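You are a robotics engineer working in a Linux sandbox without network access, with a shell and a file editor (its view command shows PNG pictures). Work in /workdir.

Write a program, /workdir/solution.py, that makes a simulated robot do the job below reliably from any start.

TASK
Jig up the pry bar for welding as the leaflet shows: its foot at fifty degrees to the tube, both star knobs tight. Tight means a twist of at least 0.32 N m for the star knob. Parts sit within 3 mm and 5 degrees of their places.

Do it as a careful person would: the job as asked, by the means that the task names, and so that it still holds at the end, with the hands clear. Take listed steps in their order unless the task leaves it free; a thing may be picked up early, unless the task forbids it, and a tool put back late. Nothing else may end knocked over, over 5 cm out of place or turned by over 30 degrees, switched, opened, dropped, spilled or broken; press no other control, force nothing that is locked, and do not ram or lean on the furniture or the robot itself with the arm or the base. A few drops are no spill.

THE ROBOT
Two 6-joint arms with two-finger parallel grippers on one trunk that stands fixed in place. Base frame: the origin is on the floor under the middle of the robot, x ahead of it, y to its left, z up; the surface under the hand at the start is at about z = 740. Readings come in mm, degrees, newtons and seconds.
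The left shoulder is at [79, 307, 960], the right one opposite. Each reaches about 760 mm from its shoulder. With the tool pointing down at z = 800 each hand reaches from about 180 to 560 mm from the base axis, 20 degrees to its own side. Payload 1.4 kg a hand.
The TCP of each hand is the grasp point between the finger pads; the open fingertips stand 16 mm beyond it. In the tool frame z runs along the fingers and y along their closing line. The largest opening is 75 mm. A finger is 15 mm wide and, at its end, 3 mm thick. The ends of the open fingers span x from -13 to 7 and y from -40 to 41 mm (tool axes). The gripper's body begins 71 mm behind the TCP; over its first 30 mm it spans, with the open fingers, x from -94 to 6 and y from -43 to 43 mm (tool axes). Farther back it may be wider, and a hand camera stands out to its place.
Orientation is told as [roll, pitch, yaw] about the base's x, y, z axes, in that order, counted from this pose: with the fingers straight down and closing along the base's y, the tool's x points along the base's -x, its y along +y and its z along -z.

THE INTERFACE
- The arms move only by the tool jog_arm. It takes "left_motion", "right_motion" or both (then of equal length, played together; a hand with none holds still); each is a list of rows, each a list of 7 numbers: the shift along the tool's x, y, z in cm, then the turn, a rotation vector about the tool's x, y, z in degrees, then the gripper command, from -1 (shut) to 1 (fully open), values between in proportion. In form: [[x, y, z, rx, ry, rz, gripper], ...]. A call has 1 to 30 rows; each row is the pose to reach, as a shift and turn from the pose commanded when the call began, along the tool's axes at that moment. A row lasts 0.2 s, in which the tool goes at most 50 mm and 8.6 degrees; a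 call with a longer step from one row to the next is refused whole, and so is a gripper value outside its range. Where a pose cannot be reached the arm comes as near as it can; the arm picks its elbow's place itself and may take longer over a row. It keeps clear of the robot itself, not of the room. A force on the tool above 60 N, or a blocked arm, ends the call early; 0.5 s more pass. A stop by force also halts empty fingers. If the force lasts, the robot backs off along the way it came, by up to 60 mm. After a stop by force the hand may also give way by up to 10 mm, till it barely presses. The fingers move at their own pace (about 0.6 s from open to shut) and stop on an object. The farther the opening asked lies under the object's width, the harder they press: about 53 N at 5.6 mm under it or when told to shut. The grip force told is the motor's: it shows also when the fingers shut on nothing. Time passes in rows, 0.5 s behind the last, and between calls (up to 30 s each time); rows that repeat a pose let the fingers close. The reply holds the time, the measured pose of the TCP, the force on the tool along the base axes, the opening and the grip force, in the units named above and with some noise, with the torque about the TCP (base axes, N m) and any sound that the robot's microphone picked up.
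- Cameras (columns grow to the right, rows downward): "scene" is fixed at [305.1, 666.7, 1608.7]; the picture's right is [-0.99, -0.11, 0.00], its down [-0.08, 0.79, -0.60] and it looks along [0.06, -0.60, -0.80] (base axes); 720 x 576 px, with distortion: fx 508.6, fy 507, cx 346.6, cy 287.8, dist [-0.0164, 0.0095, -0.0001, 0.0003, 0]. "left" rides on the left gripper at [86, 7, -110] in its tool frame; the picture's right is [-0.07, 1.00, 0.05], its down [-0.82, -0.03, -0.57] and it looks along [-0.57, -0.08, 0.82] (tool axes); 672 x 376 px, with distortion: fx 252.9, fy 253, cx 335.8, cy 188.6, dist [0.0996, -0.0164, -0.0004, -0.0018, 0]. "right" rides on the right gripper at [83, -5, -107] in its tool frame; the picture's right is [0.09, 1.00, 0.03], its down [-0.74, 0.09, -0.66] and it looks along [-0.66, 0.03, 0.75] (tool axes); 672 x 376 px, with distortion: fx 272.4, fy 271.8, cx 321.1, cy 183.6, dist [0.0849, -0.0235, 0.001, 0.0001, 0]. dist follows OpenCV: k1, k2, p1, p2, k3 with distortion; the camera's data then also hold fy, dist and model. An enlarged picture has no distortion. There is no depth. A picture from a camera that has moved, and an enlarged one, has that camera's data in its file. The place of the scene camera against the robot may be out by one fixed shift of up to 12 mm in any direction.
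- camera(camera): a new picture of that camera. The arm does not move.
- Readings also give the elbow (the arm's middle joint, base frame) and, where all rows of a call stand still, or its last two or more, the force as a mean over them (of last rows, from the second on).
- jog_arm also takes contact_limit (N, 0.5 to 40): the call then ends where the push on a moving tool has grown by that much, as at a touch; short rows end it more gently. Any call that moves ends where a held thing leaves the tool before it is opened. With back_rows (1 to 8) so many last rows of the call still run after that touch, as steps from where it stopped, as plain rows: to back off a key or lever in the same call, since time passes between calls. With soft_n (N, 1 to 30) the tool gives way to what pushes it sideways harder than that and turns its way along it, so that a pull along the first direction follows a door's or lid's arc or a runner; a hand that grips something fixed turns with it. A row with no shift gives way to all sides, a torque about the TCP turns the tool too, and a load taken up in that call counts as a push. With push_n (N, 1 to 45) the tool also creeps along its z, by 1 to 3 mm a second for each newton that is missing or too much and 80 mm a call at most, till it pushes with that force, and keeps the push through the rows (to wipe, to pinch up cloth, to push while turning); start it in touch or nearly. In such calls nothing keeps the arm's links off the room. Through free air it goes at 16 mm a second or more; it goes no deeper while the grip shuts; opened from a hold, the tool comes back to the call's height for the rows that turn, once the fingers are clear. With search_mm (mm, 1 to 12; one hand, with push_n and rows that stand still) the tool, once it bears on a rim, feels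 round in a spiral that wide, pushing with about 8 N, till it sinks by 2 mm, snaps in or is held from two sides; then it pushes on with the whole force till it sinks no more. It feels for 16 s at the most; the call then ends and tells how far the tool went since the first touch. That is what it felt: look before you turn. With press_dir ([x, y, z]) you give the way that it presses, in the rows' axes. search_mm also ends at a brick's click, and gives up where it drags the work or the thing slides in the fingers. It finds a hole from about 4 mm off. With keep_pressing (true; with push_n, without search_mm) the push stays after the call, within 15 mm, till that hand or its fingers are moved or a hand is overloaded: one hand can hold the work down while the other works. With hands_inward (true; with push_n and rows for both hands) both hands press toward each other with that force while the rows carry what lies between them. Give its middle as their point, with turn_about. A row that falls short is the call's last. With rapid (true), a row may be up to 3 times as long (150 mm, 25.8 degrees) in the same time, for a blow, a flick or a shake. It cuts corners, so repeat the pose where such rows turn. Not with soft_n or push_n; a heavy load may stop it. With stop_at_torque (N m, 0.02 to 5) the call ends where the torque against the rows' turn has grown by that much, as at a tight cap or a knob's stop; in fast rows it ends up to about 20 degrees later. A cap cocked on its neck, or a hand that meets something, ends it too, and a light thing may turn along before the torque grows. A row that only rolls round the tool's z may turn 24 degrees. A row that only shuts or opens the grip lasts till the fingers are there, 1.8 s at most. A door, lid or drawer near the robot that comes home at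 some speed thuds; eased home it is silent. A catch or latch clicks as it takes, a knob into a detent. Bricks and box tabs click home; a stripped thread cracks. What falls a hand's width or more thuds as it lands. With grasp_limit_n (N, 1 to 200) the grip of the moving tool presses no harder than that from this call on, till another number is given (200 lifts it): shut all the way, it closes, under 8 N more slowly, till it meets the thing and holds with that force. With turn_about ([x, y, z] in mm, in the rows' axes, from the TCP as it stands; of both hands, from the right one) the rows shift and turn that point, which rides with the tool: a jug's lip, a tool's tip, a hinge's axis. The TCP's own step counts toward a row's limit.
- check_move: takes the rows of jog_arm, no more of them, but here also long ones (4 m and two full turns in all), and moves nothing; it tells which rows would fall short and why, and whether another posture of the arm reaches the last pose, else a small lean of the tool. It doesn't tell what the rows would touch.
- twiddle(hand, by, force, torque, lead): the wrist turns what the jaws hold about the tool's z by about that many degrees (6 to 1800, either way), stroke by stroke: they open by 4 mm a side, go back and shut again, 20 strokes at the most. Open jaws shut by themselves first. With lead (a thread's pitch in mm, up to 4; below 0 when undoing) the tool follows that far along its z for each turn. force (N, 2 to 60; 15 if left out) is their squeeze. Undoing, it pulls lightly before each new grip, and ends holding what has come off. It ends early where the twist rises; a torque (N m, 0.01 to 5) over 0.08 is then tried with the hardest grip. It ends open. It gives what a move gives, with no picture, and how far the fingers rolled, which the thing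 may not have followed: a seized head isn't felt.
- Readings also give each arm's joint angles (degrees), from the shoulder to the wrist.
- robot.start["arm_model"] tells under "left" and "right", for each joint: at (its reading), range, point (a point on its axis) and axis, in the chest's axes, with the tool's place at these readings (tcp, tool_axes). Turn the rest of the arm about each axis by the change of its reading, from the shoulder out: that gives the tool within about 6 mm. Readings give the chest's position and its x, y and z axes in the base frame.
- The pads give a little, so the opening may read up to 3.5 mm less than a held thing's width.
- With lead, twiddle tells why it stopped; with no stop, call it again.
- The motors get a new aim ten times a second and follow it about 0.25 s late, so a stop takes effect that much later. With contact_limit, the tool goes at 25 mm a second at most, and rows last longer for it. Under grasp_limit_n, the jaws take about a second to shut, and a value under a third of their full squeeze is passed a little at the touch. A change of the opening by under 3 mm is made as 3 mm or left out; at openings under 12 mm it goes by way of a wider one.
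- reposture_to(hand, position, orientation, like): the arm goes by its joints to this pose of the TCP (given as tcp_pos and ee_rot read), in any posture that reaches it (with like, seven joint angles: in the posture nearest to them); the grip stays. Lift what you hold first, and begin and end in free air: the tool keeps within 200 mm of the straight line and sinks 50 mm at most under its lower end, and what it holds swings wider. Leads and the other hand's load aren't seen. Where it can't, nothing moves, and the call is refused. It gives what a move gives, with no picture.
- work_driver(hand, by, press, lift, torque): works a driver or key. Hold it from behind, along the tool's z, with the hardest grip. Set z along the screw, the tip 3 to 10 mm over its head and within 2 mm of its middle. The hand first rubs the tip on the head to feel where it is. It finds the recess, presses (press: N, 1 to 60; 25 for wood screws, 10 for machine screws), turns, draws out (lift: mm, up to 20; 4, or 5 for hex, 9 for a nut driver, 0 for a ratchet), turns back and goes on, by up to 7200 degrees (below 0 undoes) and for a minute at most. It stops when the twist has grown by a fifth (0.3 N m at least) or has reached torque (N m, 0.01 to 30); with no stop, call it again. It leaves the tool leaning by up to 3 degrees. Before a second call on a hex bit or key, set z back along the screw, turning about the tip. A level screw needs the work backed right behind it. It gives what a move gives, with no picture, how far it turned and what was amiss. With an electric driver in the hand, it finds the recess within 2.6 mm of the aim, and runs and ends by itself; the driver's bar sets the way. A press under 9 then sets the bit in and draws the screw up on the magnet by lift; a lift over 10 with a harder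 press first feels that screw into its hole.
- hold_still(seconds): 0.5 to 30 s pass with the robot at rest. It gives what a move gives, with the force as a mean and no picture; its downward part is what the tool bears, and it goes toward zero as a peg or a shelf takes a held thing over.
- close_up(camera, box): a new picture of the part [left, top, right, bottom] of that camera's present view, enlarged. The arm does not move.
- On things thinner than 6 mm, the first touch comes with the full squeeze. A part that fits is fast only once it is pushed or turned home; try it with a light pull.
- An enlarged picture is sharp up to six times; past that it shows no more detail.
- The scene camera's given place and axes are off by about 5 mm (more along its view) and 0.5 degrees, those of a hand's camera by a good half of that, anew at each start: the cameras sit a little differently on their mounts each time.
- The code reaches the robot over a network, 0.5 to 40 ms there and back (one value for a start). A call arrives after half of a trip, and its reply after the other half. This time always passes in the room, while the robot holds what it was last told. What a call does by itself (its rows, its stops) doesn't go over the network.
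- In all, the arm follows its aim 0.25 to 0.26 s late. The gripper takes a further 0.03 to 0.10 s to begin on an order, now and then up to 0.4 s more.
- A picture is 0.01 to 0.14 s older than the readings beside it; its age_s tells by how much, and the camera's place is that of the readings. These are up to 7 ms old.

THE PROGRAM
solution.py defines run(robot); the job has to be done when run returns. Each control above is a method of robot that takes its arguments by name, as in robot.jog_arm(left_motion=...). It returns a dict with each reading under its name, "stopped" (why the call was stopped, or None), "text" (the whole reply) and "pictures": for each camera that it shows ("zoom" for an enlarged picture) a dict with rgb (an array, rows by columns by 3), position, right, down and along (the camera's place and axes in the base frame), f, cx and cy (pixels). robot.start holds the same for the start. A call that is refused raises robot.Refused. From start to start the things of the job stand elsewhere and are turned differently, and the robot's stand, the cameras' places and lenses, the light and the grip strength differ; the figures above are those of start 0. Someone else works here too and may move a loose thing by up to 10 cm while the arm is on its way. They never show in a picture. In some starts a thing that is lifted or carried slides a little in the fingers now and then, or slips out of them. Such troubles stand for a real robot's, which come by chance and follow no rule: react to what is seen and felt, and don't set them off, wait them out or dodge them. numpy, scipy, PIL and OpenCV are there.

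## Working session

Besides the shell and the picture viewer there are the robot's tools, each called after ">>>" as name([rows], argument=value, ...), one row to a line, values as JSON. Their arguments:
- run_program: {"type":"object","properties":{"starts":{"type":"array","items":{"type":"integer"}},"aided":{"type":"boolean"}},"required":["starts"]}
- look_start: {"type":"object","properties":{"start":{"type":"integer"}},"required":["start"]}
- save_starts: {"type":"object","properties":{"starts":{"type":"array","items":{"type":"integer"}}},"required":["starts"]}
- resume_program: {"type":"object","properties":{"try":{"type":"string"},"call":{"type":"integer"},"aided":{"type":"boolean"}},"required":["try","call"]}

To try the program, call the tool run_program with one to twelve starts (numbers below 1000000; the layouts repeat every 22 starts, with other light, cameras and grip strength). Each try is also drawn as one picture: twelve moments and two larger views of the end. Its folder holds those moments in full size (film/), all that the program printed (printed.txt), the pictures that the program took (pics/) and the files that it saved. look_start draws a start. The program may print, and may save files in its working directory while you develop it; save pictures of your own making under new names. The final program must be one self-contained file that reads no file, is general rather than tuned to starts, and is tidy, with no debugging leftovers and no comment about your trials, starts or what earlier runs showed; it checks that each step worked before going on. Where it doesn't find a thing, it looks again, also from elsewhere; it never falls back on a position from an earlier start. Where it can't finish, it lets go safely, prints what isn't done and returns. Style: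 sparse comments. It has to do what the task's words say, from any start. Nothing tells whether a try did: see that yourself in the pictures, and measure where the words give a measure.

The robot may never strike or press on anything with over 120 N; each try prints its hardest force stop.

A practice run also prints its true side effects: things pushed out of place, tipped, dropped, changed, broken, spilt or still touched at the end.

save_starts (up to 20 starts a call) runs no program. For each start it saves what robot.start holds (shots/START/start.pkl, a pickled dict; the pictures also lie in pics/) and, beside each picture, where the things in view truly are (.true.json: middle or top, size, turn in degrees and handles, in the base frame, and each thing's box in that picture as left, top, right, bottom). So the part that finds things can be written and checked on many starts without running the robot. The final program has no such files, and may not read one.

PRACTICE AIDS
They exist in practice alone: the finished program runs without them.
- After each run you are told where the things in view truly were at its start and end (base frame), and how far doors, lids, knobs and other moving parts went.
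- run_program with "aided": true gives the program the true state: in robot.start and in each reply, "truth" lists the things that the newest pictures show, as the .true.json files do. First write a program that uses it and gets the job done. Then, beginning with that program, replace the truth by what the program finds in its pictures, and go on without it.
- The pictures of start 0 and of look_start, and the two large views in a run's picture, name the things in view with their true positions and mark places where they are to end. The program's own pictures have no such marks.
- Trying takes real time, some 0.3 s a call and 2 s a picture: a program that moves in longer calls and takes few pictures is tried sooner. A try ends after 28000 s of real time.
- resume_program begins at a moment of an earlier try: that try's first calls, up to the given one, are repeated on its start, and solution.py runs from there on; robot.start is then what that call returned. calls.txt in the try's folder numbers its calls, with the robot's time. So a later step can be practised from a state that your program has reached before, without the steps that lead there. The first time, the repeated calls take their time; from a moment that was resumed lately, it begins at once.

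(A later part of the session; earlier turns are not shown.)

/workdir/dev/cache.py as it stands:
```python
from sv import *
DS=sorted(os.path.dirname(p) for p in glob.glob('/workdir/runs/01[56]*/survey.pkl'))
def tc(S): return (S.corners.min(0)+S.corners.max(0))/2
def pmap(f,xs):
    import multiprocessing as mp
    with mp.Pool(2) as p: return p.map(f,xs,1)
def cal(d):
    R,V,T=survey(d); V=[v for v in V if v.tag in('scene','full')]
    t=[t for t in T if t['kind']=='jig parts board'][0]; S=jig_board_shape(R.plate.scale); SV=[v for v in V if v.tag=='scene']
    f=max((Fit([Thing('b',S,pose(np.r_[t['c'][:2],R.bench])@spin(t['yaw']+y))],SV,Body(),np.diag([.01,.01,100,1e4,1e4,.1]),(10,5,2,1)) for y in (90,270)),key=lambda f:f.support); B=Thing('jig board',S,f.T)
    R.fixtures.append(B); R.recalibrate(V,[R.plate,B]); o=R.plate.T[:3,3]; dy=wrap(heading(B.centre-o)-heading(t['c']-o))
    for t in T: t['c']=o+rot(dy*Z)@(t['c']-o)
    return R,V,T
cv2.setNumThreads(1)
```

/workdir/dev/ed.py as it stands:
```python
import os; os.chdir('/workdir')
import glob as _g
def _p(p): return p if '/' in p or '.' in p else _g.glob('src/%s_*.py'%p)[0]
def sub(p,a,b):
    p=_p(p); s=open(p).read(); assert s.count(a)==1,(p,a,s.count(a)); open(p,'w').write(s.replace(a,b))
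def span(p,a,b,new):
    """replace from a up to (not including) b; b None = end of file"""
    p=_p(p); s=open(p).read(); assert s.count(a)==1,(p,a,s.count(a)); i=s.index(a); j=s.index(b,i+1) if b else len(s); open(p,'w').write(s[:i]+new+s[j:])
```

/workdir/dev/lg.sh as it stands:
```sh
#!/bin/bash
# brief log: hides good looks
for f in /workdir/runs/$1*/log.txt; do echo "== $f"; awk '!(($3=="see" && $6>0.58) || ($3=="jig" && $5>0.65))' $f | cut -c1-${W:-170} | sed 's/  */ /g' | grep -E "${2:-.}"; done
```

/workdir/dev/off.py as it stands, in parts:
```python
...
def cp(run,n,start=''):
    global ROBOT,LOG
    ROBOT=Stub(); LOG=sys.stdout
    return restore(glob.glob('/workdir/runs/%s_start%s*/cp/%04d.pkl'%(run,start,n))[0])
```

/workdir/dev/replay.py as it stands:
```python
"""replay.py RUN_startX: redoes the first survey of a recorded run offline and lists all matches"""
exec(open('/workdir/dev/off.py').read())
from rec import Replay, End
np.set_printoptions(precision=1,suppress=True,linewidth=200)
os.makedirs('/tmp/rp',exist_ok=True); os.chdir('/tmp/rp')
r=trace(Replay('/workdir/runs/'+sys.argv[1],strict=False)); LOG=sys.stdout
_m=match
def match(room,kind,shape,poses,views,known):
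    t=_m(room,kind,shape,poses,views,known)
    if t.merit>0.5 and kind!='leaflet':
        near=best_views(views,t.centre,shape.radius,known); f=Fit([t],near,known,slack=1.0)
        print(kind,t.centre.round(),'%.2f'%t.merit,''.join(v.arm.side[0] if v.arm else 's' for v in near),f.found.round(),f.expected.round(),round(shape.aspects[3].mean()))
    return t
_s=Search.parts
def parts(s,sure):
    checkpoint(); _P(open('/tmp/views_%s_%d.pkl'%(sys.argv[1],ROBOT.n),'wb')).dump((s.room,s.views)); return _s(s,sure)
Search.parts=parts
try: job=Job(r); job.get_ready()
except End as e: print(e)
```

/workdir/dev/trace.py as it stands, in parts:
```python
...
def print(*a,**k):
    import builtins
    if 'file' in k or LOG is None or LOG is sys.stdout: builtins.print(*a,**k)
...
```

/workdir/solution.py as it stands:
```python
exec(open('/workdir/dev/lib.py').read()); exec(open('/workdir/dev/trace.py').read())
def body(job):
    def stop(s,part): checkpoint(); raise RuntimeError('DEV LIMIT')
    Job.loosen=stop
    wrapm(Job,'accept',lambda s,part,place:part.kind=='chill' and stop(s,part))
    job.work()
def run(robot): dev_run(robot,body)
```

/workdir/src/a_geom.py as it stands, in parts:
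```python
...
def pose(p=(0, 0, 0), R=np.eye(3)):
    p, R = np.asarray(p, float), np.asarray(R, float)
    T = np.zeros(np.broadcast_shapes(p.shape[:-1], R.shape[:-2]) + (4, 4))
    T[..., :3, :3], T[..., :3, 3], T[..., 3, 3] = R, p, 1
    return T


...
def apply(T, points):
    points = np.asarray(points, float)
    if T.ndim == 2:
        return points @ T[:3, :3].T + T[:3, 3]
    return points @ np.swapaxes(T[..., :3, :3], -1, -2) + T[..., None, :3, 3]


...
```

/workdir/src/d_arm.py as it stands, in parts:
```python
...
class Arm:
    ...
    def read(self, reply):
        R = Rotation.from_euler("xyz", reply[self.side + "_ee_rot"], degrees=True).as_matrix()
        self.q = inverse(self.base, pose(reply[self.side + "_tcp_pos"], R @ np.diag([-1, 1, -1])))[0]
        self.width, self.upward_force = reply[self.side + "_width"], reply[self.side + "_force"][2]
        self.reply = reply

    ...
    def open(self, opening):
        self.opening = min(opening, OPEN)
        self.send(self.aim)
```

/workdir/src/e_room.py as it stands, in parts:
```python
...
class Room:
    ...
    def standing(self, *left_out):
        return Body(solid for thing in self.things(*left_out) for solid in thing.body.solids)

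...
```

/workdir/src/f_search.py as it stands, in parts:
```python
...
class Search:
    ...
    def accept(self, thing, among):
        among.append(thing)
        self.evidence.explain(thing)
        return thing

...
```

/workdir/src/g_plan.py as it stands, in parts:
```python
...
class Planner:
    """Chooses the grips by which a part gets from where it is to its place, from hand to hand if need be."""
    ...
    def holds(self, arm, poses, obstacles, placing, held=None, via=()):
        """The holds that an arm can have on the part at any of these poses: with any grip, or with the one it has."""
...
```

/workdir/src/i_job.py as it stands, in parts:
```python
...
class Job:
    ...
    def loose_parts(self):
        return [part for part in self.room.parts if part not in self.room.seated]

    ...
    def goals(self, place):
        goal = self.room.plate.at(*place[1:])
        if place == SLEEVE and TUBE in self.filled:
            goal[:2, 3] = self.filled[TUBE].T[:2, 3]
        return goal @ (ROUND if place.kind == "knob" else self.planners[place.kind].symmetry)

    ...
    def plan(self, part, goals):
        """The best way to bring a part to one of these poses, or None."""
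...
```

```bash
cd /workdir; sed -n 262,292p src/b_shapes.py; cat dev/build.sh; cat dev/off.py
```

```text
def part_shapes(scale):
    def peg(radius, length, centre=(0, 0)):
        return lathe([(radius, 0), (radius, 1.2 - length), (radius - 1.2, -length)], centre, 20)

    def tube_ends(section):
        return np.c_[np.full(len(section), -202), section], np.c_[77.7 + 0.839 * section[:, 0], section]

    wall = np.array([(x, y, z) for x in (-14, 14) for y, z in ((20.5, 0), (28, 0), (28, 27.9), (23, 27.9), (20.5, 24.2))])
    arc = np.radians([-30, -15, -10, -5, 0, 5, 10, 15, 30])
    lobe = np.c_[np.cos(arc), np.sin(arc)] * (17.8 + 2.18 * np.cos(6 * arc))[:, None]
    star = [apply(spin(a), prism(np.vstack([lobe, -lobe]), 8, 20.75)) for a in (0, 60, 120)]
    mouths = list(zip(tube_ends(SQUARE * (18.2, 8.4) + (0, 10)), (-X, unit((1, -0.839, 0)))))
    return {
        "pin": Shape([lathe([(9.3, 0), (10, 0.7), (10, 31.2), (9.4, 31.8)])], [peg(6, 13)], scale=scale),
        "chill": Shape([prism(circle(15.9, 32), 0, 15)], [peg(6, 12)], scale=scale),
        "saddle": Shape([box((-14, 14), (-28, 28), (0, 14.7)), wall, wall * (1, -1, 1)],
                        [np.vstack([at_height(7 * SQUARE), at_height(6.5 * SQUARE, -12)])], scale=scale),
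        "block": Shape([prism(BLOCK_OUTLINE, 0, 26)], [peg(6, 12), peg(6, 12, (34, 12))], scale=scale, step=3),
        "tube": Shape([np.vstack(tube_ends(SQUARE * (19.8, 9.2) + (0, 10)))], (), bore(10.5, 0.3, 19.7) + mouths,
                      scale, 4),
        "sleeve": Shape([prism(circle(10.05, 28), 0, 34)], (), bore(7.35, 0, 34), scale),
        "foot": Shape([prism(FOOT_OUTLINE, 0, 43.8)], (), bore(7.6, 0, 43.8, (20.9, -11.9)), scale, 3),
        "strap": Shape([prism(rounded_box((-11, 11), (-54, 44), 2), 35, 44.8), box((-11, 11), (28, 44), (0, 35))],
                       [peg(4, 7, (0, 36))], bore(4.9, 35, 44.8), scale, 3),
        "knob": Shape(star, [prism(circle(9.65, 24), 0, 8)], bore(4.35, 0, 20.75), scale, smooth=0.3),
    }


def jig_board_shape(scale):
    rims = [circle(7.6, 12, c) for c in ((-125, 70), (-125, 15), (-125, -40), (-47, -18), (-35, -52))]
    rims += [8 * SQUARE + (x, 65) for x in (-45, 45)]
#!/bin/bash
# build.sh final|dev
cd /workdir
if [ "$1" = final ]; then cat src/*.py > solution.py; python3 -m py_compile solution.py && wc -l solution.py
else cat > solution.py <<'E2'
exec(open('/workdir/dev/lib.py').read()); exec(open('/workdir/dev/trace.py').read())
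def body(job):
    job.work()
    job.leave()
    ROBOT.camera(camera='scene')
def run(robot): dev_run(robot,body)
E2
fi
import sys; sys.path.insert(0,"/workdir/dev")
"""Offline access to a checkpoint: job=cp('023',391)."""
from cache import *
for _f in sorted(glob.glob('/workdir/src/*.py')): exec(compile(open(_f).read(),_f,'exec'))
exec(open('/workdir/dev/trace.py').read())
def cp(run,n,start=''):
    global ROBOT,LOG
    ROBOT=Stub(); LOG=sys.stdout
    return restore(glob.glob('/workdir/runs/%s_start%s*/cp/%04d.pkl'%(run,start,n))[0])
```

```bash
cd /workdir/dev; cat > /tmp/q9.py <<'E'
exec(open('/workdir/dev/off.py').read())
np.set_printoptions(precision=1,suppress=True,linewidth=170)
N=int(sorted(glob.glob('/workdir/runs/039_start93/cp/*.pkl'))[-1][-8:-4])
job=cp('039',N,'93'); R=job.room
for place in [p for step in STEPS for p in step][:-1]:
    if place not in job.filled:
        p=[p for p in job.loose_parts() if p.kind==place.kind][0]; p.T=job.goals(place)[0]; job.accept(p,place)
knob=job.loose_parts()[0]
ob=R.standing(knob)+R.trunk
import time
for variant in ([(Y, [(0, 0, 15)]), (X, [(0, 0, 15)]), (Z, [(13, 0, 15)])],
                [(Y, [(0, 0, 15),(0,0,10)]), (X, [(0, 0, 15),(0,0,10)]), (Z, [(13, 0, 15)])]):
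  PINCHES['knob']=variant
  pl=job.planners['knob']=Planner(R,'knob'); print(len(pl.grips))
  for name,Rk in (('upside',rot(180*X)),('upside',rot(17*Z)@rot(180*X))):
    for x,y in ((-85,20),(-80,0),(50,60)):
        T=pose(R=R.plate.T[:3,:3]@Rk); c=R.plate.at((x,y))[:3,3]
        T[:3,3]=c-T[:3,:3]@knob.shape.centre; T[2,3]+=c[2]-apply(T,knob.shape.corners)[:,2].min(); knob.T=T
        st={a.side:pl.holds(a,knob.T@pl.symmetry,ob,False) for a in R.arms}
        t=time.time(); r=job.plan(knob,job.goals(KNOBS[1]))
        print(name,x,y,c.round(),{k:len(v) for k,v in st.items()},r and ('%.1f'%r.cost,[(a.side,h.grip[:3,2].round(1).tolist(),h.grip[:3,1].round(1).tolist()) for a,h in r.legs]),'%.1fs'%(time.time()-t))
E
timeout 550 python /tmp/q9.py
```

```text
272
upside -85 20 [580.   6. 766.] {'left': 0, 'right': 0} None 0.6s
upside -80 0 [576.  25. 766.] {'left': 0, 'right': 0} None 0.7s
upside 50 60 [454. -28. 766.] {'left': 17, 'right': 18} ('6.6', [('right', [0.0, 0.0, 1.0], [1.0, 0.0, 0.0]), ('left', [-0.3, 0.0, -1.0], [0.0, 1.0, 0.0])]) 0.4s
upside -85 20 [580.   6. 766.] {'left': 0, 'right': 0} None 0.6s
upside -80 0 [576.  25. 766.] {'left': 0, 'right': 0} None 0.6s
upside 50 60 [454. -28. 766.] {'left': 18, 'right': 18} ('6.6', [('right', [0.0, 0.0, 1.0], [1.0, 0.0, 0.0]), ('left', [-0.3, 0.0, -1.0], [0.0, 1.0, 0.0])]) 0.4s
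416
upside -85 20 [580.   6. 766.] {'left': 0, 'right': 0} ('12.3', [('left', [-0.5, 0.0, 0.9], [0.0, 1.0, 0.0]), ('right', [0.3, 0.4, -0.9], [-0.9, 0.5, 0.0])]) 1.1s
upside -80 0 [576.  25. 766.] {'left': 0, 'right': 0} ('13.5', [('right', [-0.5, 0.0, 0.9], [0.0, 1.0, 0.0]), ('left', [-0.0, 0.3, -1.0], [1.0, 0.0, 0.0])]) 1.0s
upside 50 60 [454. -28. 766.] {'left': 59, 'right': 72} ('6.5', [('left', [-0.3, 0.0, 1.0], [0.0, 1.0, 0.0]), ('right', [-0.2, 0.4, -0.9], [-0.9, -0.5, 0.0])]) 0.7s
upside -85 20 [580.   6. 766.] {'left': 0, 'right': 0} ('12.9', [('left', [-0.5, 0.0, 0.9], [0.0, 1.0, 0.0]), ('right', [0.0, -0.5, -0.9], [1.0, 0.0, 0.0])]) 1.0s
upside -80 0 [576.  25. 766.] {'left': 0, 'right': 0} ('14.3', [('right', [-0.5, 0.0, 0.9], [0.0, 1.0, 0.0]), ('left', [0.3, 0.4, -0.9], [-0.9, 0.5, 0.0])]) 1.0s
upside 50 60 [454. -28. 766.] {'left': 65, 'right': 69} ('6.5', [('left', [-0.3, 0.0, 1.0], [0.0, 1.0, 0.0]), ('right', [-0.2, 0.4, -0.9], [-0.9, -0.5, 0.0])]) 0.7s
```

```bash
cd /workdir; python - <<'E'
exec(open('/workdir/dev/ed.py').read())
sub('g','''[(Y, [(0, 0, 15)]), (X, [(0, 0, 15)]), (Z, [(13, 0, 15)])]''','''[(Y, box([0], [0], (10, 15))), (X, box([0], [0], (10, 15))), (Z, [(13, 0, 15)])]''')
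E
rm -f resume.txt; dev/build.sh dev; cat solution.py; cat dev/lib.py; df -h /workdir | tail -1; du -sh runs; cd dev; timeout 500 python replay.py 047_start104 2>&1 | tail -25
```

```text
exec(open('/workdir/dev/lib.py').read()); exec(open('/workdir/dev/trace.py').read())
def body(job):
    job.work()
    job.leave()
    ROBOT.camera(camera='scene')
def run(robot): dev_run(robot,body)
import os; os.environ.setdefault('OMP_NUM_THREADS','1'); os.environ.setdefault('OPENBLAS_NUM_THREADS','1')
import sys,glob,pickle,time; sys.path.insert(0,'/workdir/dev')
for _f in sorted(glob.glob('/workdir/src/*.py')): exec(compile(open(_f).read(),_f,'exec'))
from rec import load,rdir
from mont import mont,rd
from truth import truth
np.set_printoptions(precision=2,suppress=True,linewidth=200)
/dev/vda        252G   16G   66G  20% /
14G	runs
knob [689. 350. 767.] 0.58 sllll [147.  95. 127.  50.  58.] [188. 142. 175.  59.  73.] 247
knob [690. 351. 766.] 0.63 sllll [140. 102. 126.  51.  56.] [175. 149. 171.  60.  70.] 247
knob [690. 351. 766.] 0.61 sllll [139. 103. 126.  52.  56.] [175. 149. 171.  62.  70.] 247
knob [690. 351. 766.] 0.65 sllll [147. 101. 126.  52.  56.] [185. 149. 171.  60.  70.] 247
knob [690. 350. 766.] 0.54 sllll [139. 103. 126.  52.  56.] [175. 149. 171.  60.  70.] 247
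knob [690. 351. 766.] 0.62 sllll [146. 103. 126.  50.  56.] [185. 149. 171.  60.  70.] 247
knob [690. 351. 766.] 0.65 sllll [146. 102. 126.  51.  56.] [185. 149. 171.  60.  70.] 247
knob [690. 351. 766.] 0.66 sllll [147. 102. 126.  52.  56.] [185. 149. 171.  60.  70.] 247
chill [ 420. -123.  764.] 0.84 sllrrr [90. 88. 75. 51. 62. 29.] [105. 104. 105.  74. 104.  51.] 185
chill [ 420. -122.  764.] 0.81 sllrrr [89. 88. 77. 48. 63. 30.] [106. 105. 106.  71. 106.  50.] 185
foot [485. 406. 776.] 0.76 sllll [367. 159. 292. 188.  65.] [475. 183. 345. 269.  98.] 482
foot [485. 406. 776.] 0.77 sllll [367. 159. 293. 187.  65.] [475. 183. 345. 269.  98.] 482
sleeve [520. -28. 780.] 0.62 sr [106.  64.] [135. 123.] 161
sleeve [521. -29. 780.] 0.59 sr [107.  68.] [135. 124.] 161
sleeve [659. 442. 766.] 0.80 lslll [115. 114. 113.  97. 104.] [128. 132. 129. 137. 135.] 161
sleeve [658. 442. 766.] 0.83 lslll [116. 114. 113.  95. 105.] [129. 133. 129. 137. 137.] 161
knob [690. 351. 766.] 0.58 sllll [139. 102. 127.  51.  56.] [175. 149. 171.  60.  70.] 247
knob [690. 351. 766.] 0.62 sllll [146. 103. 127.  51.  56.] [185. 149. 171.  60.  70.] 247
knob [690. 351. 766.] 0.58 sllll [147. 103. 127.  50.  56.] [185. 149. 171.  60.  70.] 247
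knob [690. 350. 766.] 0.59 sllll [147. 103. 127.  51.  56.] [185. 149. 171.  60.  70.] 247
knob [690. 351. 766.] 0.62 sllll [146. 102. 126.  51.  56.] [185. 149. 171.  60.  70.] 247
knob [690. 350. 766.] 0.65 sllll [147. 103. 126.  52.  56.] [185. 149. 171.  60.  70.] 247
knob [690. 350. 766.] 0.51 sllll [140. 104. 126.  52.  56.] [175. 149. 171.  62.  70.] 247
knob [690. 350. 766.] 0.66 sllll [140. 103. 125.  52.  56.] [175. 149. 171.  60.  70.] 247
diverged at 102: jog_arm close_up
```

>>> run_program(starts=[104,115,117,120,121,122,123,124], aided=true)

```text
start 104: the program ran to its end; ended at 1361 s after 1035 calls; force stops 0; side effects: none; picture: runs/048_start104/film.png
truly, at the start (base frame, mm): jig plate middle [535.0, 84.0, 782.0], turned -103.0 degrees; stop pin middle [289.0, -321.0, 762.0], turned 178.0 degrees; stop pin middle [352.0, -125.0, 762.0], turned -11.0 degrees; stop pin middle [301.0, -254.0, 762.0], turned -162.0 degrees; tube saddle middle [316.0, -179.0, 760.0], turned -163.0 degrees; clamp strap middle [472.0, -193.0, 777.0], turned -13.0 degrees; tube saddle middle [402.0, -208.0, 766.0], turned 167.0 degrees; clamp strap middle [535.0, -208.0, 777.0], turned -13.0 degrees; copper chill block middle [420.0, -130.0, 759.0], turned 49.0 degrees; angle block middle [496.0, -319.0, 765.0], turned -13.0 degrees; handle tube middle [611.0, 494.0, 775.0], turned 160.0 degrees; steel sleeve middle [654.0, 434.0, 769.0], turned 18.0 degrees; forged bar foot middle [483.0, 399.0, 774.0], turned 60.0 degrees; star knob middle [613.0, 375.0, 763.0], turned -137.0 degrees; star knob middle [686.0, 344.0, 763.0], turned 7.0 degrees; jig parts board middle [455.0, -267.0, 766.0], turned -13.0 degrees
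truly, at the end (base frame, mm): jig plate middle [535.0, 84.0, 782.0], turned -103.0 degrees; stop pin middle [428.0, 19.0, 775.0], turned 169.0 degrees; stop pin middle [528.0, 272.0, 775.0], turned -166.0 degrees; stop pin middle [467.0, -59.0, 775.0], turned 46.0 degrees; tube saddle middle [516.0, 216.0, 774.0], turned -102.0 degrees; clamp strap middle [532.0, 120.0, 785.0], turned -103.0 degrees; tube saddle middle [496.0, 128.0, 774.0], turned -102.0 degrees; clamp strap middle [551.0, 209.0, 785.0], turned -103.0 degrees; copper chill block middle [481.0, 65.0, 767.0], turned -87.0 degrees; angle block middle [517.0, -34.0, 773.0], turned -102.0 degrees; handle tube middle [494.0, 118.0, 791.0], turned -102.0 degrees; steel sleeve middle [482.0, 66.0, 798.0], turned 109.0 degrees; forged bar foot middle [472.0, -41.0, 788.0], turned -53.0 degrees; star knob middle [557.0, 207.0, 821.0], turned -90.0 degrees; star knob middle [537.0, 119.0, 821.0], turned 51.0 degrees

start 115: the program ran to its end; ended at 1512 s after 1151 calls; force stops 0; side effects: none; picture: runs/048_start115/film.png
truly, at the start (base frame, mm): jig plate middle [506.0, 42.0, 786.0], turned 179.0 degrees; stop pin middle [316.0, -214.0, 768.0], turned -76.0 degrees; stop pin middle [377.0, -114.0, 768.0], turned -148.0 degrees; stop pin middle [571.0, -143.0, 768.0], turned 37.0 degrees; tube saddle middle [308.0, -322.0, 766.0], turned 80.0 degrees; clamp strap middle [569.0, -284.0, 782.0], turned -99.0 degrees; tube saddle middle [551.0, -220.0, 771.0], turned 81.0 degrees; clamp strap middle [559.0, -344.0, 782.0], turned -99.0 degrees; copper chill block middle [625.0, -232.0, 765.0], turned 72.0 degrees; angle block middle [454.0, -313.0, 770.0], turned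 -101.0 degrees; handle tube middle [587.0, 469.0, 780.0], turned -179.0 degrees; steel sleeve middle [577.0, 327.0, 775.0], turned 143.0 degrees; forged bar foot middle [484.0, 373.0, 779.0], turned 126.0 degrees; star knob middle [610.0, 348.0, 769.0], turned -65.0 degrees; star knob middle [684.0, 292.0, 769.0], turned -26.0 degrees; bar parts board middle [583.0, 393.0, 759.0], turned -105.0 degrees
truly, at the end (base frame, mm): jig plate middle [506.0, 42.0, 786.0], turned 179.0 degrees; stop pin middle [426.0, 126.0, 780.0], turned -159.0 degrees; stop pin middle [363.0, 76.0, 780.0], turned 25.0 degrees; stop pin middle [676.0, 84.0, 780.0], turned 25.0 degrees; tube saddle middle [623.0, 85.0, 779.0], turned 179.0 degrees; clamp strap middle [622.0, 51.0, 789.0], turned 179.0 degrees; tube saddle middle [539.0, 86.0, 779.0], turned 179.0 degrees; clamp strap middle [540.0, 52.0, 789.0], turned 177.0 degrees; copper chill block middle [479.0, 87.0, 773.0], turned 109.0 degrees; angle block middle [396.0, 36.0, 778.0], turned 179.0 degrees; handle tube middle [529.0, 87.0, 794.0], turned 179.0 degrees; steel sleeve middle [479.0, 88.0, 801.0], turned 156.0 degrees; forged bar foot middle [380.0, 77.0, 792.0], turned -131.0 degrees; star knob middle [539.0, 47.0, 823.0], turned 96.0 degrees; star knob middle [622.0, 46.0, 823.0], turned -121.0 degrees; jig parts board middle [500.0, -273.0, 772.0], turned -99.0 degrees

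start 117: the program ran to its end; ended at 1394 s after 1073 calls; force stops 0; side effects: none; picture: runs/048_start117/film.png
truly, at the start (base frame, mm): jig plate middle [541.0, 54.0, 779.0], turned -94.0 degrees; stop pin middle [484.0, -153.0, 749.0], turned -23.0 degrees; stop pin middle [679.0, -383.0, 761.0], turned 89.0 degrees; stop pin middle [429.0, -147.0, 756.0], turned -53.0 degrees; tube saddle middle [475.0, -211.0, 764.0], turned 82.0 degrees; clamp strap middle [577.0, -287.0, 775.0], turned -98.0 degrees; tube saddle middle [559.0, -223.0, 764.0], turned 82.0 degrees; clamp strap middle [576.0, -366.0, 754.0], turned -161.0 degrees; copper chill block middle [632.0, -234.0, 758.0], turned 29.0 degrees; angle block middle [403.0, -388.0, 756.0], turned -19.0 degrees; handle tube middle [541.0, 456.0, 772.0], turned 164.0 degrees; steel sleeve middle [530.0, 395.0, 767.0], turned 125.0 degrees; forged bar foot middle [516.0, 318.0, 772.0], turned 101.0 degrees; star knob middle [577.0, 386.0, 761.0], turned 119.0 degrees; star knob middle [658.0, 332.0, 761.0], turned -6.0 degrees; bar parts board middle [561.0, 392.0, 751.0], turned -98.0 degrees
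truly, at the end (base frame, mm): jig plate middle [541.0, 54.0, 779.0], turned -94.0 degrees; stop pin middle [509.0, 227.0, 773.0], turned 179.0 degrees; stop pin middle [499.0, -87.0, 773.0], turned 67.0 degrees; stop pin middle [452.0, -21.0, 773.0], turned -105.0 degrees; tube saddle middle [499.0, 89.0, 772.0], turned 86.0 degrees; clamp strap middle [533.0, 87.0, 782.0], turned -94.0 degrees; tube saddle middle [505.0, 173.0, 772.0], turned 86.0 degrees; clamp strap middle [539.0, 171.0, 782.0], turned -94.0 degrees; angle block middle [541.0, -57.0, 771.0], turned -94.0 degrees; handle tube middle [498.0, 79.0, 788.0], turned -94.0 degrees; steel sleeve middle [495.0, 29.0, 794.0], turned -93.0 degrees; forged bar foot middle [499.0, -69.0, 785.0], turned -44.0 degrees; star knob middle [544.0, 171.0, 816.0], turned -80.0 degrees; star knob middle [538.0, 87.0, 816.0], turned 165.0 degrees; jig parts board middle [508.0, -278.0, 765.0], turned -98.0 degrees

start 120: the program ran to its end; ended at 1300 s after 1067 calls; force stops 0; side effects: none; picture: runs/048_start120/film.png
truly, at the start (base frame, mm): jig plate middle [525.0, 102.0, 788.0], turned -74.0 degrees; stop pin middle [554.0, -112.0, 769.0], turned -104.0 degrees; stop pin middle [469.0, -279.0, 774.0], turned -169.0 degrees; stop pin middle [504.0, -137.0, 769.0], turned -129.0 degrees; tube saddle middle [394.0, -163.0, 767.0], turned 2.0 degrees; clamp strap middle [649.0, -204.0, 783.0], turned -63.0 degrees; tube saddle middle [594.0, -161.0, 772.0], turned 117.0 degrees; clamp strap middle [677.0, -261.0, 783.0], turned -63.0 degrees; copper chill block middle [664.0, -126.0, 766.0], turned -157.0 degrees; angle block middle [442.0, -377.0, 763.0], turned -47.0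 degrees; handle tube middle [366.0, 471.0, 781.0], turned 179.0 degrees; steel sleeve middle [417.0, 358.0, 776.0], turned 30.0 degrees; forged bar foot middle [292.0, 310.0, 780.0], turned 79.0 degrees; star knob middle [452.0, 391.0, 769.0], turned -89.0 degrees; star knob middle [523.0, 421.0, 769.0], turned -166.0 degrees; bar parts board middle [406.0, 400.0, 759.0], turned -74.0 degrees
truly, at the end (base frame, mm): jig plate middle [526.0, 103.0, 788.0], turned -74.0 degrees; stop pin middle [466.0, -3.0, 782.0], turned 89.0 degrees; stop pin middle [433.0, 261.0, 782.0], turned 172.0 degrees; stop pin middle [535.0, -51.0, 782.0], turned 179.0 degrees; tube saddle middle [448.0, 206.0, 780.0], turned -74.0 degrees; clamp strap middle [482.0, 216.0, 791.0], turned -74.0 degrees; tube saddle middle [472.0, 123.0, 780.0], turned 106.0 degrees; clamp strap middle [506.0, 133.0, 791.0], turned -74.0 degrees; copper chill block middle [489.0, 62.0, 774.0], turned -86.0 degrees; angle block middle [566.0, -6.0, 779.0], turned -74.0 degrees; handle tube middle [475.0, 113.0, 797.0], turned -74.0 degrees; steel sleeve middle [489.0, 62.0, 804.0], turned 2.0 degrees; forged bar foot middle [531.0, -33.0, 794.0], turned -24.0 degrees; star knob middle [488.0, 218.0, 826.0], turned 108.0 degrees; star knob middle [511.0, 134.0, 826.0], turned 141.0 degrees; bar parts board middle [407.0, 400.0, 759.0], turned -73.0 degrees

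start 121: the program ran to its end; ended at 1373 s after 1063 calls; force stops 0; side effects: none; picture: runs/048_start121/film.png
truly, at the start (base frame, mm): jig plate middle [466.0, 38.0, 781.0], turned 94.0 degrees; stop pin middle [257.0, -133.0, 761.0], turned -6.0 degrees; stop pin middle [569.0, -404.0, 748.0], turned -113.0 degrees; stop pin middle [251.0, -260.0, 779.0], turned -88.0 degrees; tube saddle middle [229.0, -353.0, 758.0], turned 105.0 degrees; clamp strap middle [529.0, -319.0, 754.0], turned -111.0 degrees; tube saddle middle [476.0, -236.0, 764.0], turned 66.0 degrees; clamp strap middle [451.0, -367.0, 775.0], turned -114.0 degrees; copper chill block middle [549.0, -268.0, 758.0], turned 50.0 degrees; angle block middle [311.0, -397.0, 759.0], turned -1.0 degrees; handle tube middle [510.0, 422.0, 773.0], turned 1.0 degrees; steel sleeve middle [536.0, 353.0, 768.0], turned 162.0 degrees; forged bar foot middle [373.0, 316.0, 773.0], turned 137.0 degrees; star knob middle [570.0, 322.0, 761.0], turned -107.0 degrees; star knob middle [628.0, 321.0, 761.0], turned -1.0 degrees; bar parts board middle [519.0, 368.0, 751.0], turned -99.0 degrees
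truly, at the end (base frame, mm): jig plate middle [465.0, 38.0, 781.0], turned 94.0 degrees; stop pin middle [526.0, -140.0, 776.0], turned 87.0 degrees; stop pin middle [488.0, 195.0, 774.0], turned 112.0 degrees; stop pin middle [548.0, 132.0, 774.0], turned -38.0 degrees; tube saddle middle [516.0, 7.0, 773.0], turned 94.0 degrees; clamp strap middle [485.0, -86.0, 785.0], turned 93.0 degrees; tube saddle middle [522.0, -83.0, 774.0], turned 94.0 degrees; clamp strap middle [479.0, 4.0, 784.0], turned 94.0 degrees; angle block middle [448.0, 156.0, 772.0], turned 95.0 degrees; handle tube middle [514.0, 19.0, 790.0], turned 95.0 degrees; steel sleeve middle [511.0, 72.0, 797.0], turned -80.0 degrees; forged bar foot middle [491.0, 177.0, 787.0], turned 146.0 degrees; star knob middle [474.0, 4.0, 821.0], turned 29.0 degrees; star knob middle [480.0, -86.0, 821.0], turned -111.0 degrees

start 122: the program ran to its end; ended at 1227 s after 912 calls; force stops 0; side effects: none; picture: runs/048_start122/film.png
truly, at the start (base frame, mm): jig plate middle [403.0, 225.0, 780.0], turned -89.0 degrees; stop pin middle [286.0, -116.0, 761.0], turned 56.0 degrees; stop pin middle [342.0, -221.0, 761.0], turned 180.0 degrees; stop pin middle [594.0, -162.0, 761.0], turned 97.0 degrees; tube saddle middle [288.0, -236.0, 759.0], turned 179.0 degrees; clamp strap middle [270.0, 537.0, 775.0], turned 97.0 degrees; tube saddle middle [307.0, 477.0, 765.0], turned 5.0 degrees; clamp strap middle [263.0, 600.0, 775.0], turned 97.0 degrees; copper chill block middle [229.0, 468.0, 758.0], turned 140.0 degrees; angle block middle [378.0, 600.0, 764.0], turned 97.0 degrees; handle tube middle [512.0, -114.0, 774.0], turned 94.0 degrees; steel sleeve middle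 [396.0, -197.0, 768.0], turned 28.0 degrees; forged bar foot middle [394.0, -66.0, 773.0], turned 9.0 degrees; star knob middle [445.0, -199.0, 762.0], turned 76.0 degrees; star knob middle [448.0, -255.0, 762.0], turned 159.0 degrees; jig parts board middle [343.0, 545.0, 765.0], turned 97.0 degrees
truly, at the end (base frame, mm): jig plate middle [403.0, 225.0, 780.0], turned -89.0 degrees; stop pin middle [354.0, 403.0, 774.0], turned 105.0 degrees; stop pin middle [318.0, 139.0, 774.0], turned 10.0 degrees; stop pin middle [372.0, 74.0, 774.0], turned -8.0 degrees; tube saddle middle [356.0, 259.0, 773.0], turned -90.0 degrees; clamp strap middle [392.0, 259.0, 783.0], turned -89.0 degrees; tube saddle middle [355.0, 347.0, 772.0], turned 91.0 degrees; clamp strap middle [391.0, 347.0, 783.0], turned -89.0 degrees; copper chill block middle [357.0, 195.0, 766.0], turned -126.0 degrees; angle block middle [413.0, 110.0, 772.0], turned -89.0 degrees; handle tube middle [356.0, 249.0, 789.0], turned -89.0 degrees; steel sleeve middle [356.0, 197.0, 796.0], turned 44.0 degrees; forged bar foot middle [373.0, 93.0, 786.0], turned -39.0 degrees; star knob middle [396.0, 347.0, 819.0], turned 144.0 degrees; star knob middle [397.0, 259.0, 819.0], turned 158.0 degrees

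start 123: the program ran to its end; ended at 1304 s after 966 calls; force stops 0; side effects: none; picture: runs/048_start123/film.png
truly, at the start (base frame, mm): jig plate middle [497.0, 126.0, 783.0], turned -77.0 degrees; stop pin middle [414.0, -140.0, 769.0], turned -176.0 degrees; stop pin middle [701.0, -190.0, 764.0], turned 168.0 degrees; stop pin middle [546.0, -87.0, 752.0], turned 166.0 degrees; tube saddle middle [491.0, -146.0, 767.0], turned 176.0 degrees; clamp strap middle [605.0, -212.0, 778.0], turned -91.0 degrees; tube saddle middle [577.0, -149.0, 767.0], turned 89.0 degrees; clamp strap middle [665.0, -312.0, 753.0], turned -42.0 degrees; copper chill block middle [654.0, -150.0, 761.0], turned 73.0 degrees; angle block middle [491.0, -258.0, 766.0], turned -91.0 degrees; handle tube middle [431.0, 498.0, 772.0], turned 31.0 degrees; steel sleeve middle [482.0, 391.0, 771.0], turned 43.0 degrees; forged bar foot middle [329.0, 373.0, 776.0], turned 179.0 degrees; star knob middle [464.0, 456.0, 765.0], turned 102.0 degrees; star knob middle [541.0, 446.0, 765.0], turned 73.0 degrees; jig parts board middle [533.0, -210.0, 768.0], turned -91.0 degrees
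truly, at the end (base frame, mm): jig plate middle [497.0, 126.0, 783.0], turned -77.0 degrees; stop pin middle [432.0, 24.0, 777.0], turned -158.0 degrees; stop pin middle [499.0, -27.0, 777.0], turned -79.0 degrees; stop pin middle [413.0, 287.0, 777.0], turned 5.0 degrees; tube saddle middle [426.0, 232.0, 775.0], turned -77.0 degrees; clamp strap middle [479.0, 156.0, 786.0], turned -77.0 degrees; tube saddle middle [444.0, 148.0, 775.0], turned 103.0 degrees; clamp strap middle [460.0, 240.0, 786.0], turned -77.0 degrees; angle block middle [531.0, 16.0, 774.0], turned -77.0 degrees; handle tube middle [447.0, 139.0, 791.0], turned -77.0 degrees; steel sleeve middle [458.0, 89.0, 798.0], turned -62.0 degrees; forged bar foot middle [494.0, -8.0, 789.0], turned -27.0 degrees; star knob middle [465.0, 241.0, 821.0], turned -84.0 degrees; star knob middle [484.0, 157.0, 821.0], turned 41.0 degrees; bar parts board middle [421.0, 457.0, 755.0], turned -83.0 degrees; jig parts board middle [532.0, -210.0, 768.0], turned -91.0 degrees

start 124: the program ran to its end; ended at 1291 s after 1046 calls; force stops 0; side effects: none; picture: runs/048_start124/film.png
truly, at the start (base frame, mm): jig plate middle [515.0, 20.0, 773.0], turned -103.0 degrees; stop pin middle [614.0, -402.0, 742.0], turned -105.0 degrees; stop pin middle [489.0, -193.0, 742.0], turned 173.0 degrees; stop pin middle [320.0, -415.0, 754.0], turned 98.0 degrees; tube saddle middle [448.0, -471.0, 746.0], turned -79.0 degrees; clamp strap middle [498.0, -339.0, 768.0], turned -103.0 degrees; tube saddle middle [484.0, -272.0, 757.0], turned 77.0 degrees; clamp strap middle [484.0, -399.0, 768.0], turned -103.0 degrees; copper chill block middle [558.0, -289.0, 751.0], turned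 -147.0 degrees; angle block middle [378.0, -362.0, 756.0], turned -103.0 degrees; handle tube middle [593.0, 406.0, 767.0], turned -168.0 degrees; steel sleeve middle [591.0, 348.0, 761.0], turned -128.0 degrees; forged bar foot middle [498.0, 328.0, 766.0], turned 169.0 degrees; star knob middle [652.0, 312.0, 755.0], turned 109.0 degrees; star knob middle [711.0, 252.0, 755.0], turned 61.0 degrees; bar parts board middle [597.0, 356.0, 745.0], turned -94.0 degrees
truly, at the end (base frame, mm): jig plate middle [515.0, 20.0, 773.0], turned -103.0 degrees; stop pin middle [451.0, -116.0, 766.0], turned 106.0 degrees; stop pin middle [509.0, 199.0, 766.0], turned -133.0 degrees; stop pin middle [414.0, -43.0, 766.0], turned 118.0 degrees; tube saddle middle [497.0, 146.0, 765.0], turned -102.0 degrees; clamp strap middle [531.0, 138.0, 775.0], turned -103.0 degrees; tube saddle middle [478.0, 63.0, 765.0], turned 77.0 degrees; clamp strap middle [512.0, 55.0, 775.0], turned -103.0 degrees; copper chill block middle [465.0, 2.0, 759.0], turned -70.0 degrees; angle block middle [499.0, -93.0, 764.0], turned -102.0 degrees; handle tube middle [476.0, 51.0, 781.0], turned -102.0 degrees; steel sleeve middle [465.0, 1.0, 788.0], turned 172.0 degrees; forged bar foot middle [455.0, -99.0, 778.0], turned -52.0 degrees; star knob middle [536.0, 137.0, 810.0], turned 5.0 degrees; star knob middle [517.0, 54.0, 810.0], turned 1.0 degrees; jig parts board middle [428.0, -323.0, 758.0], turned -103.0 degrees
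```

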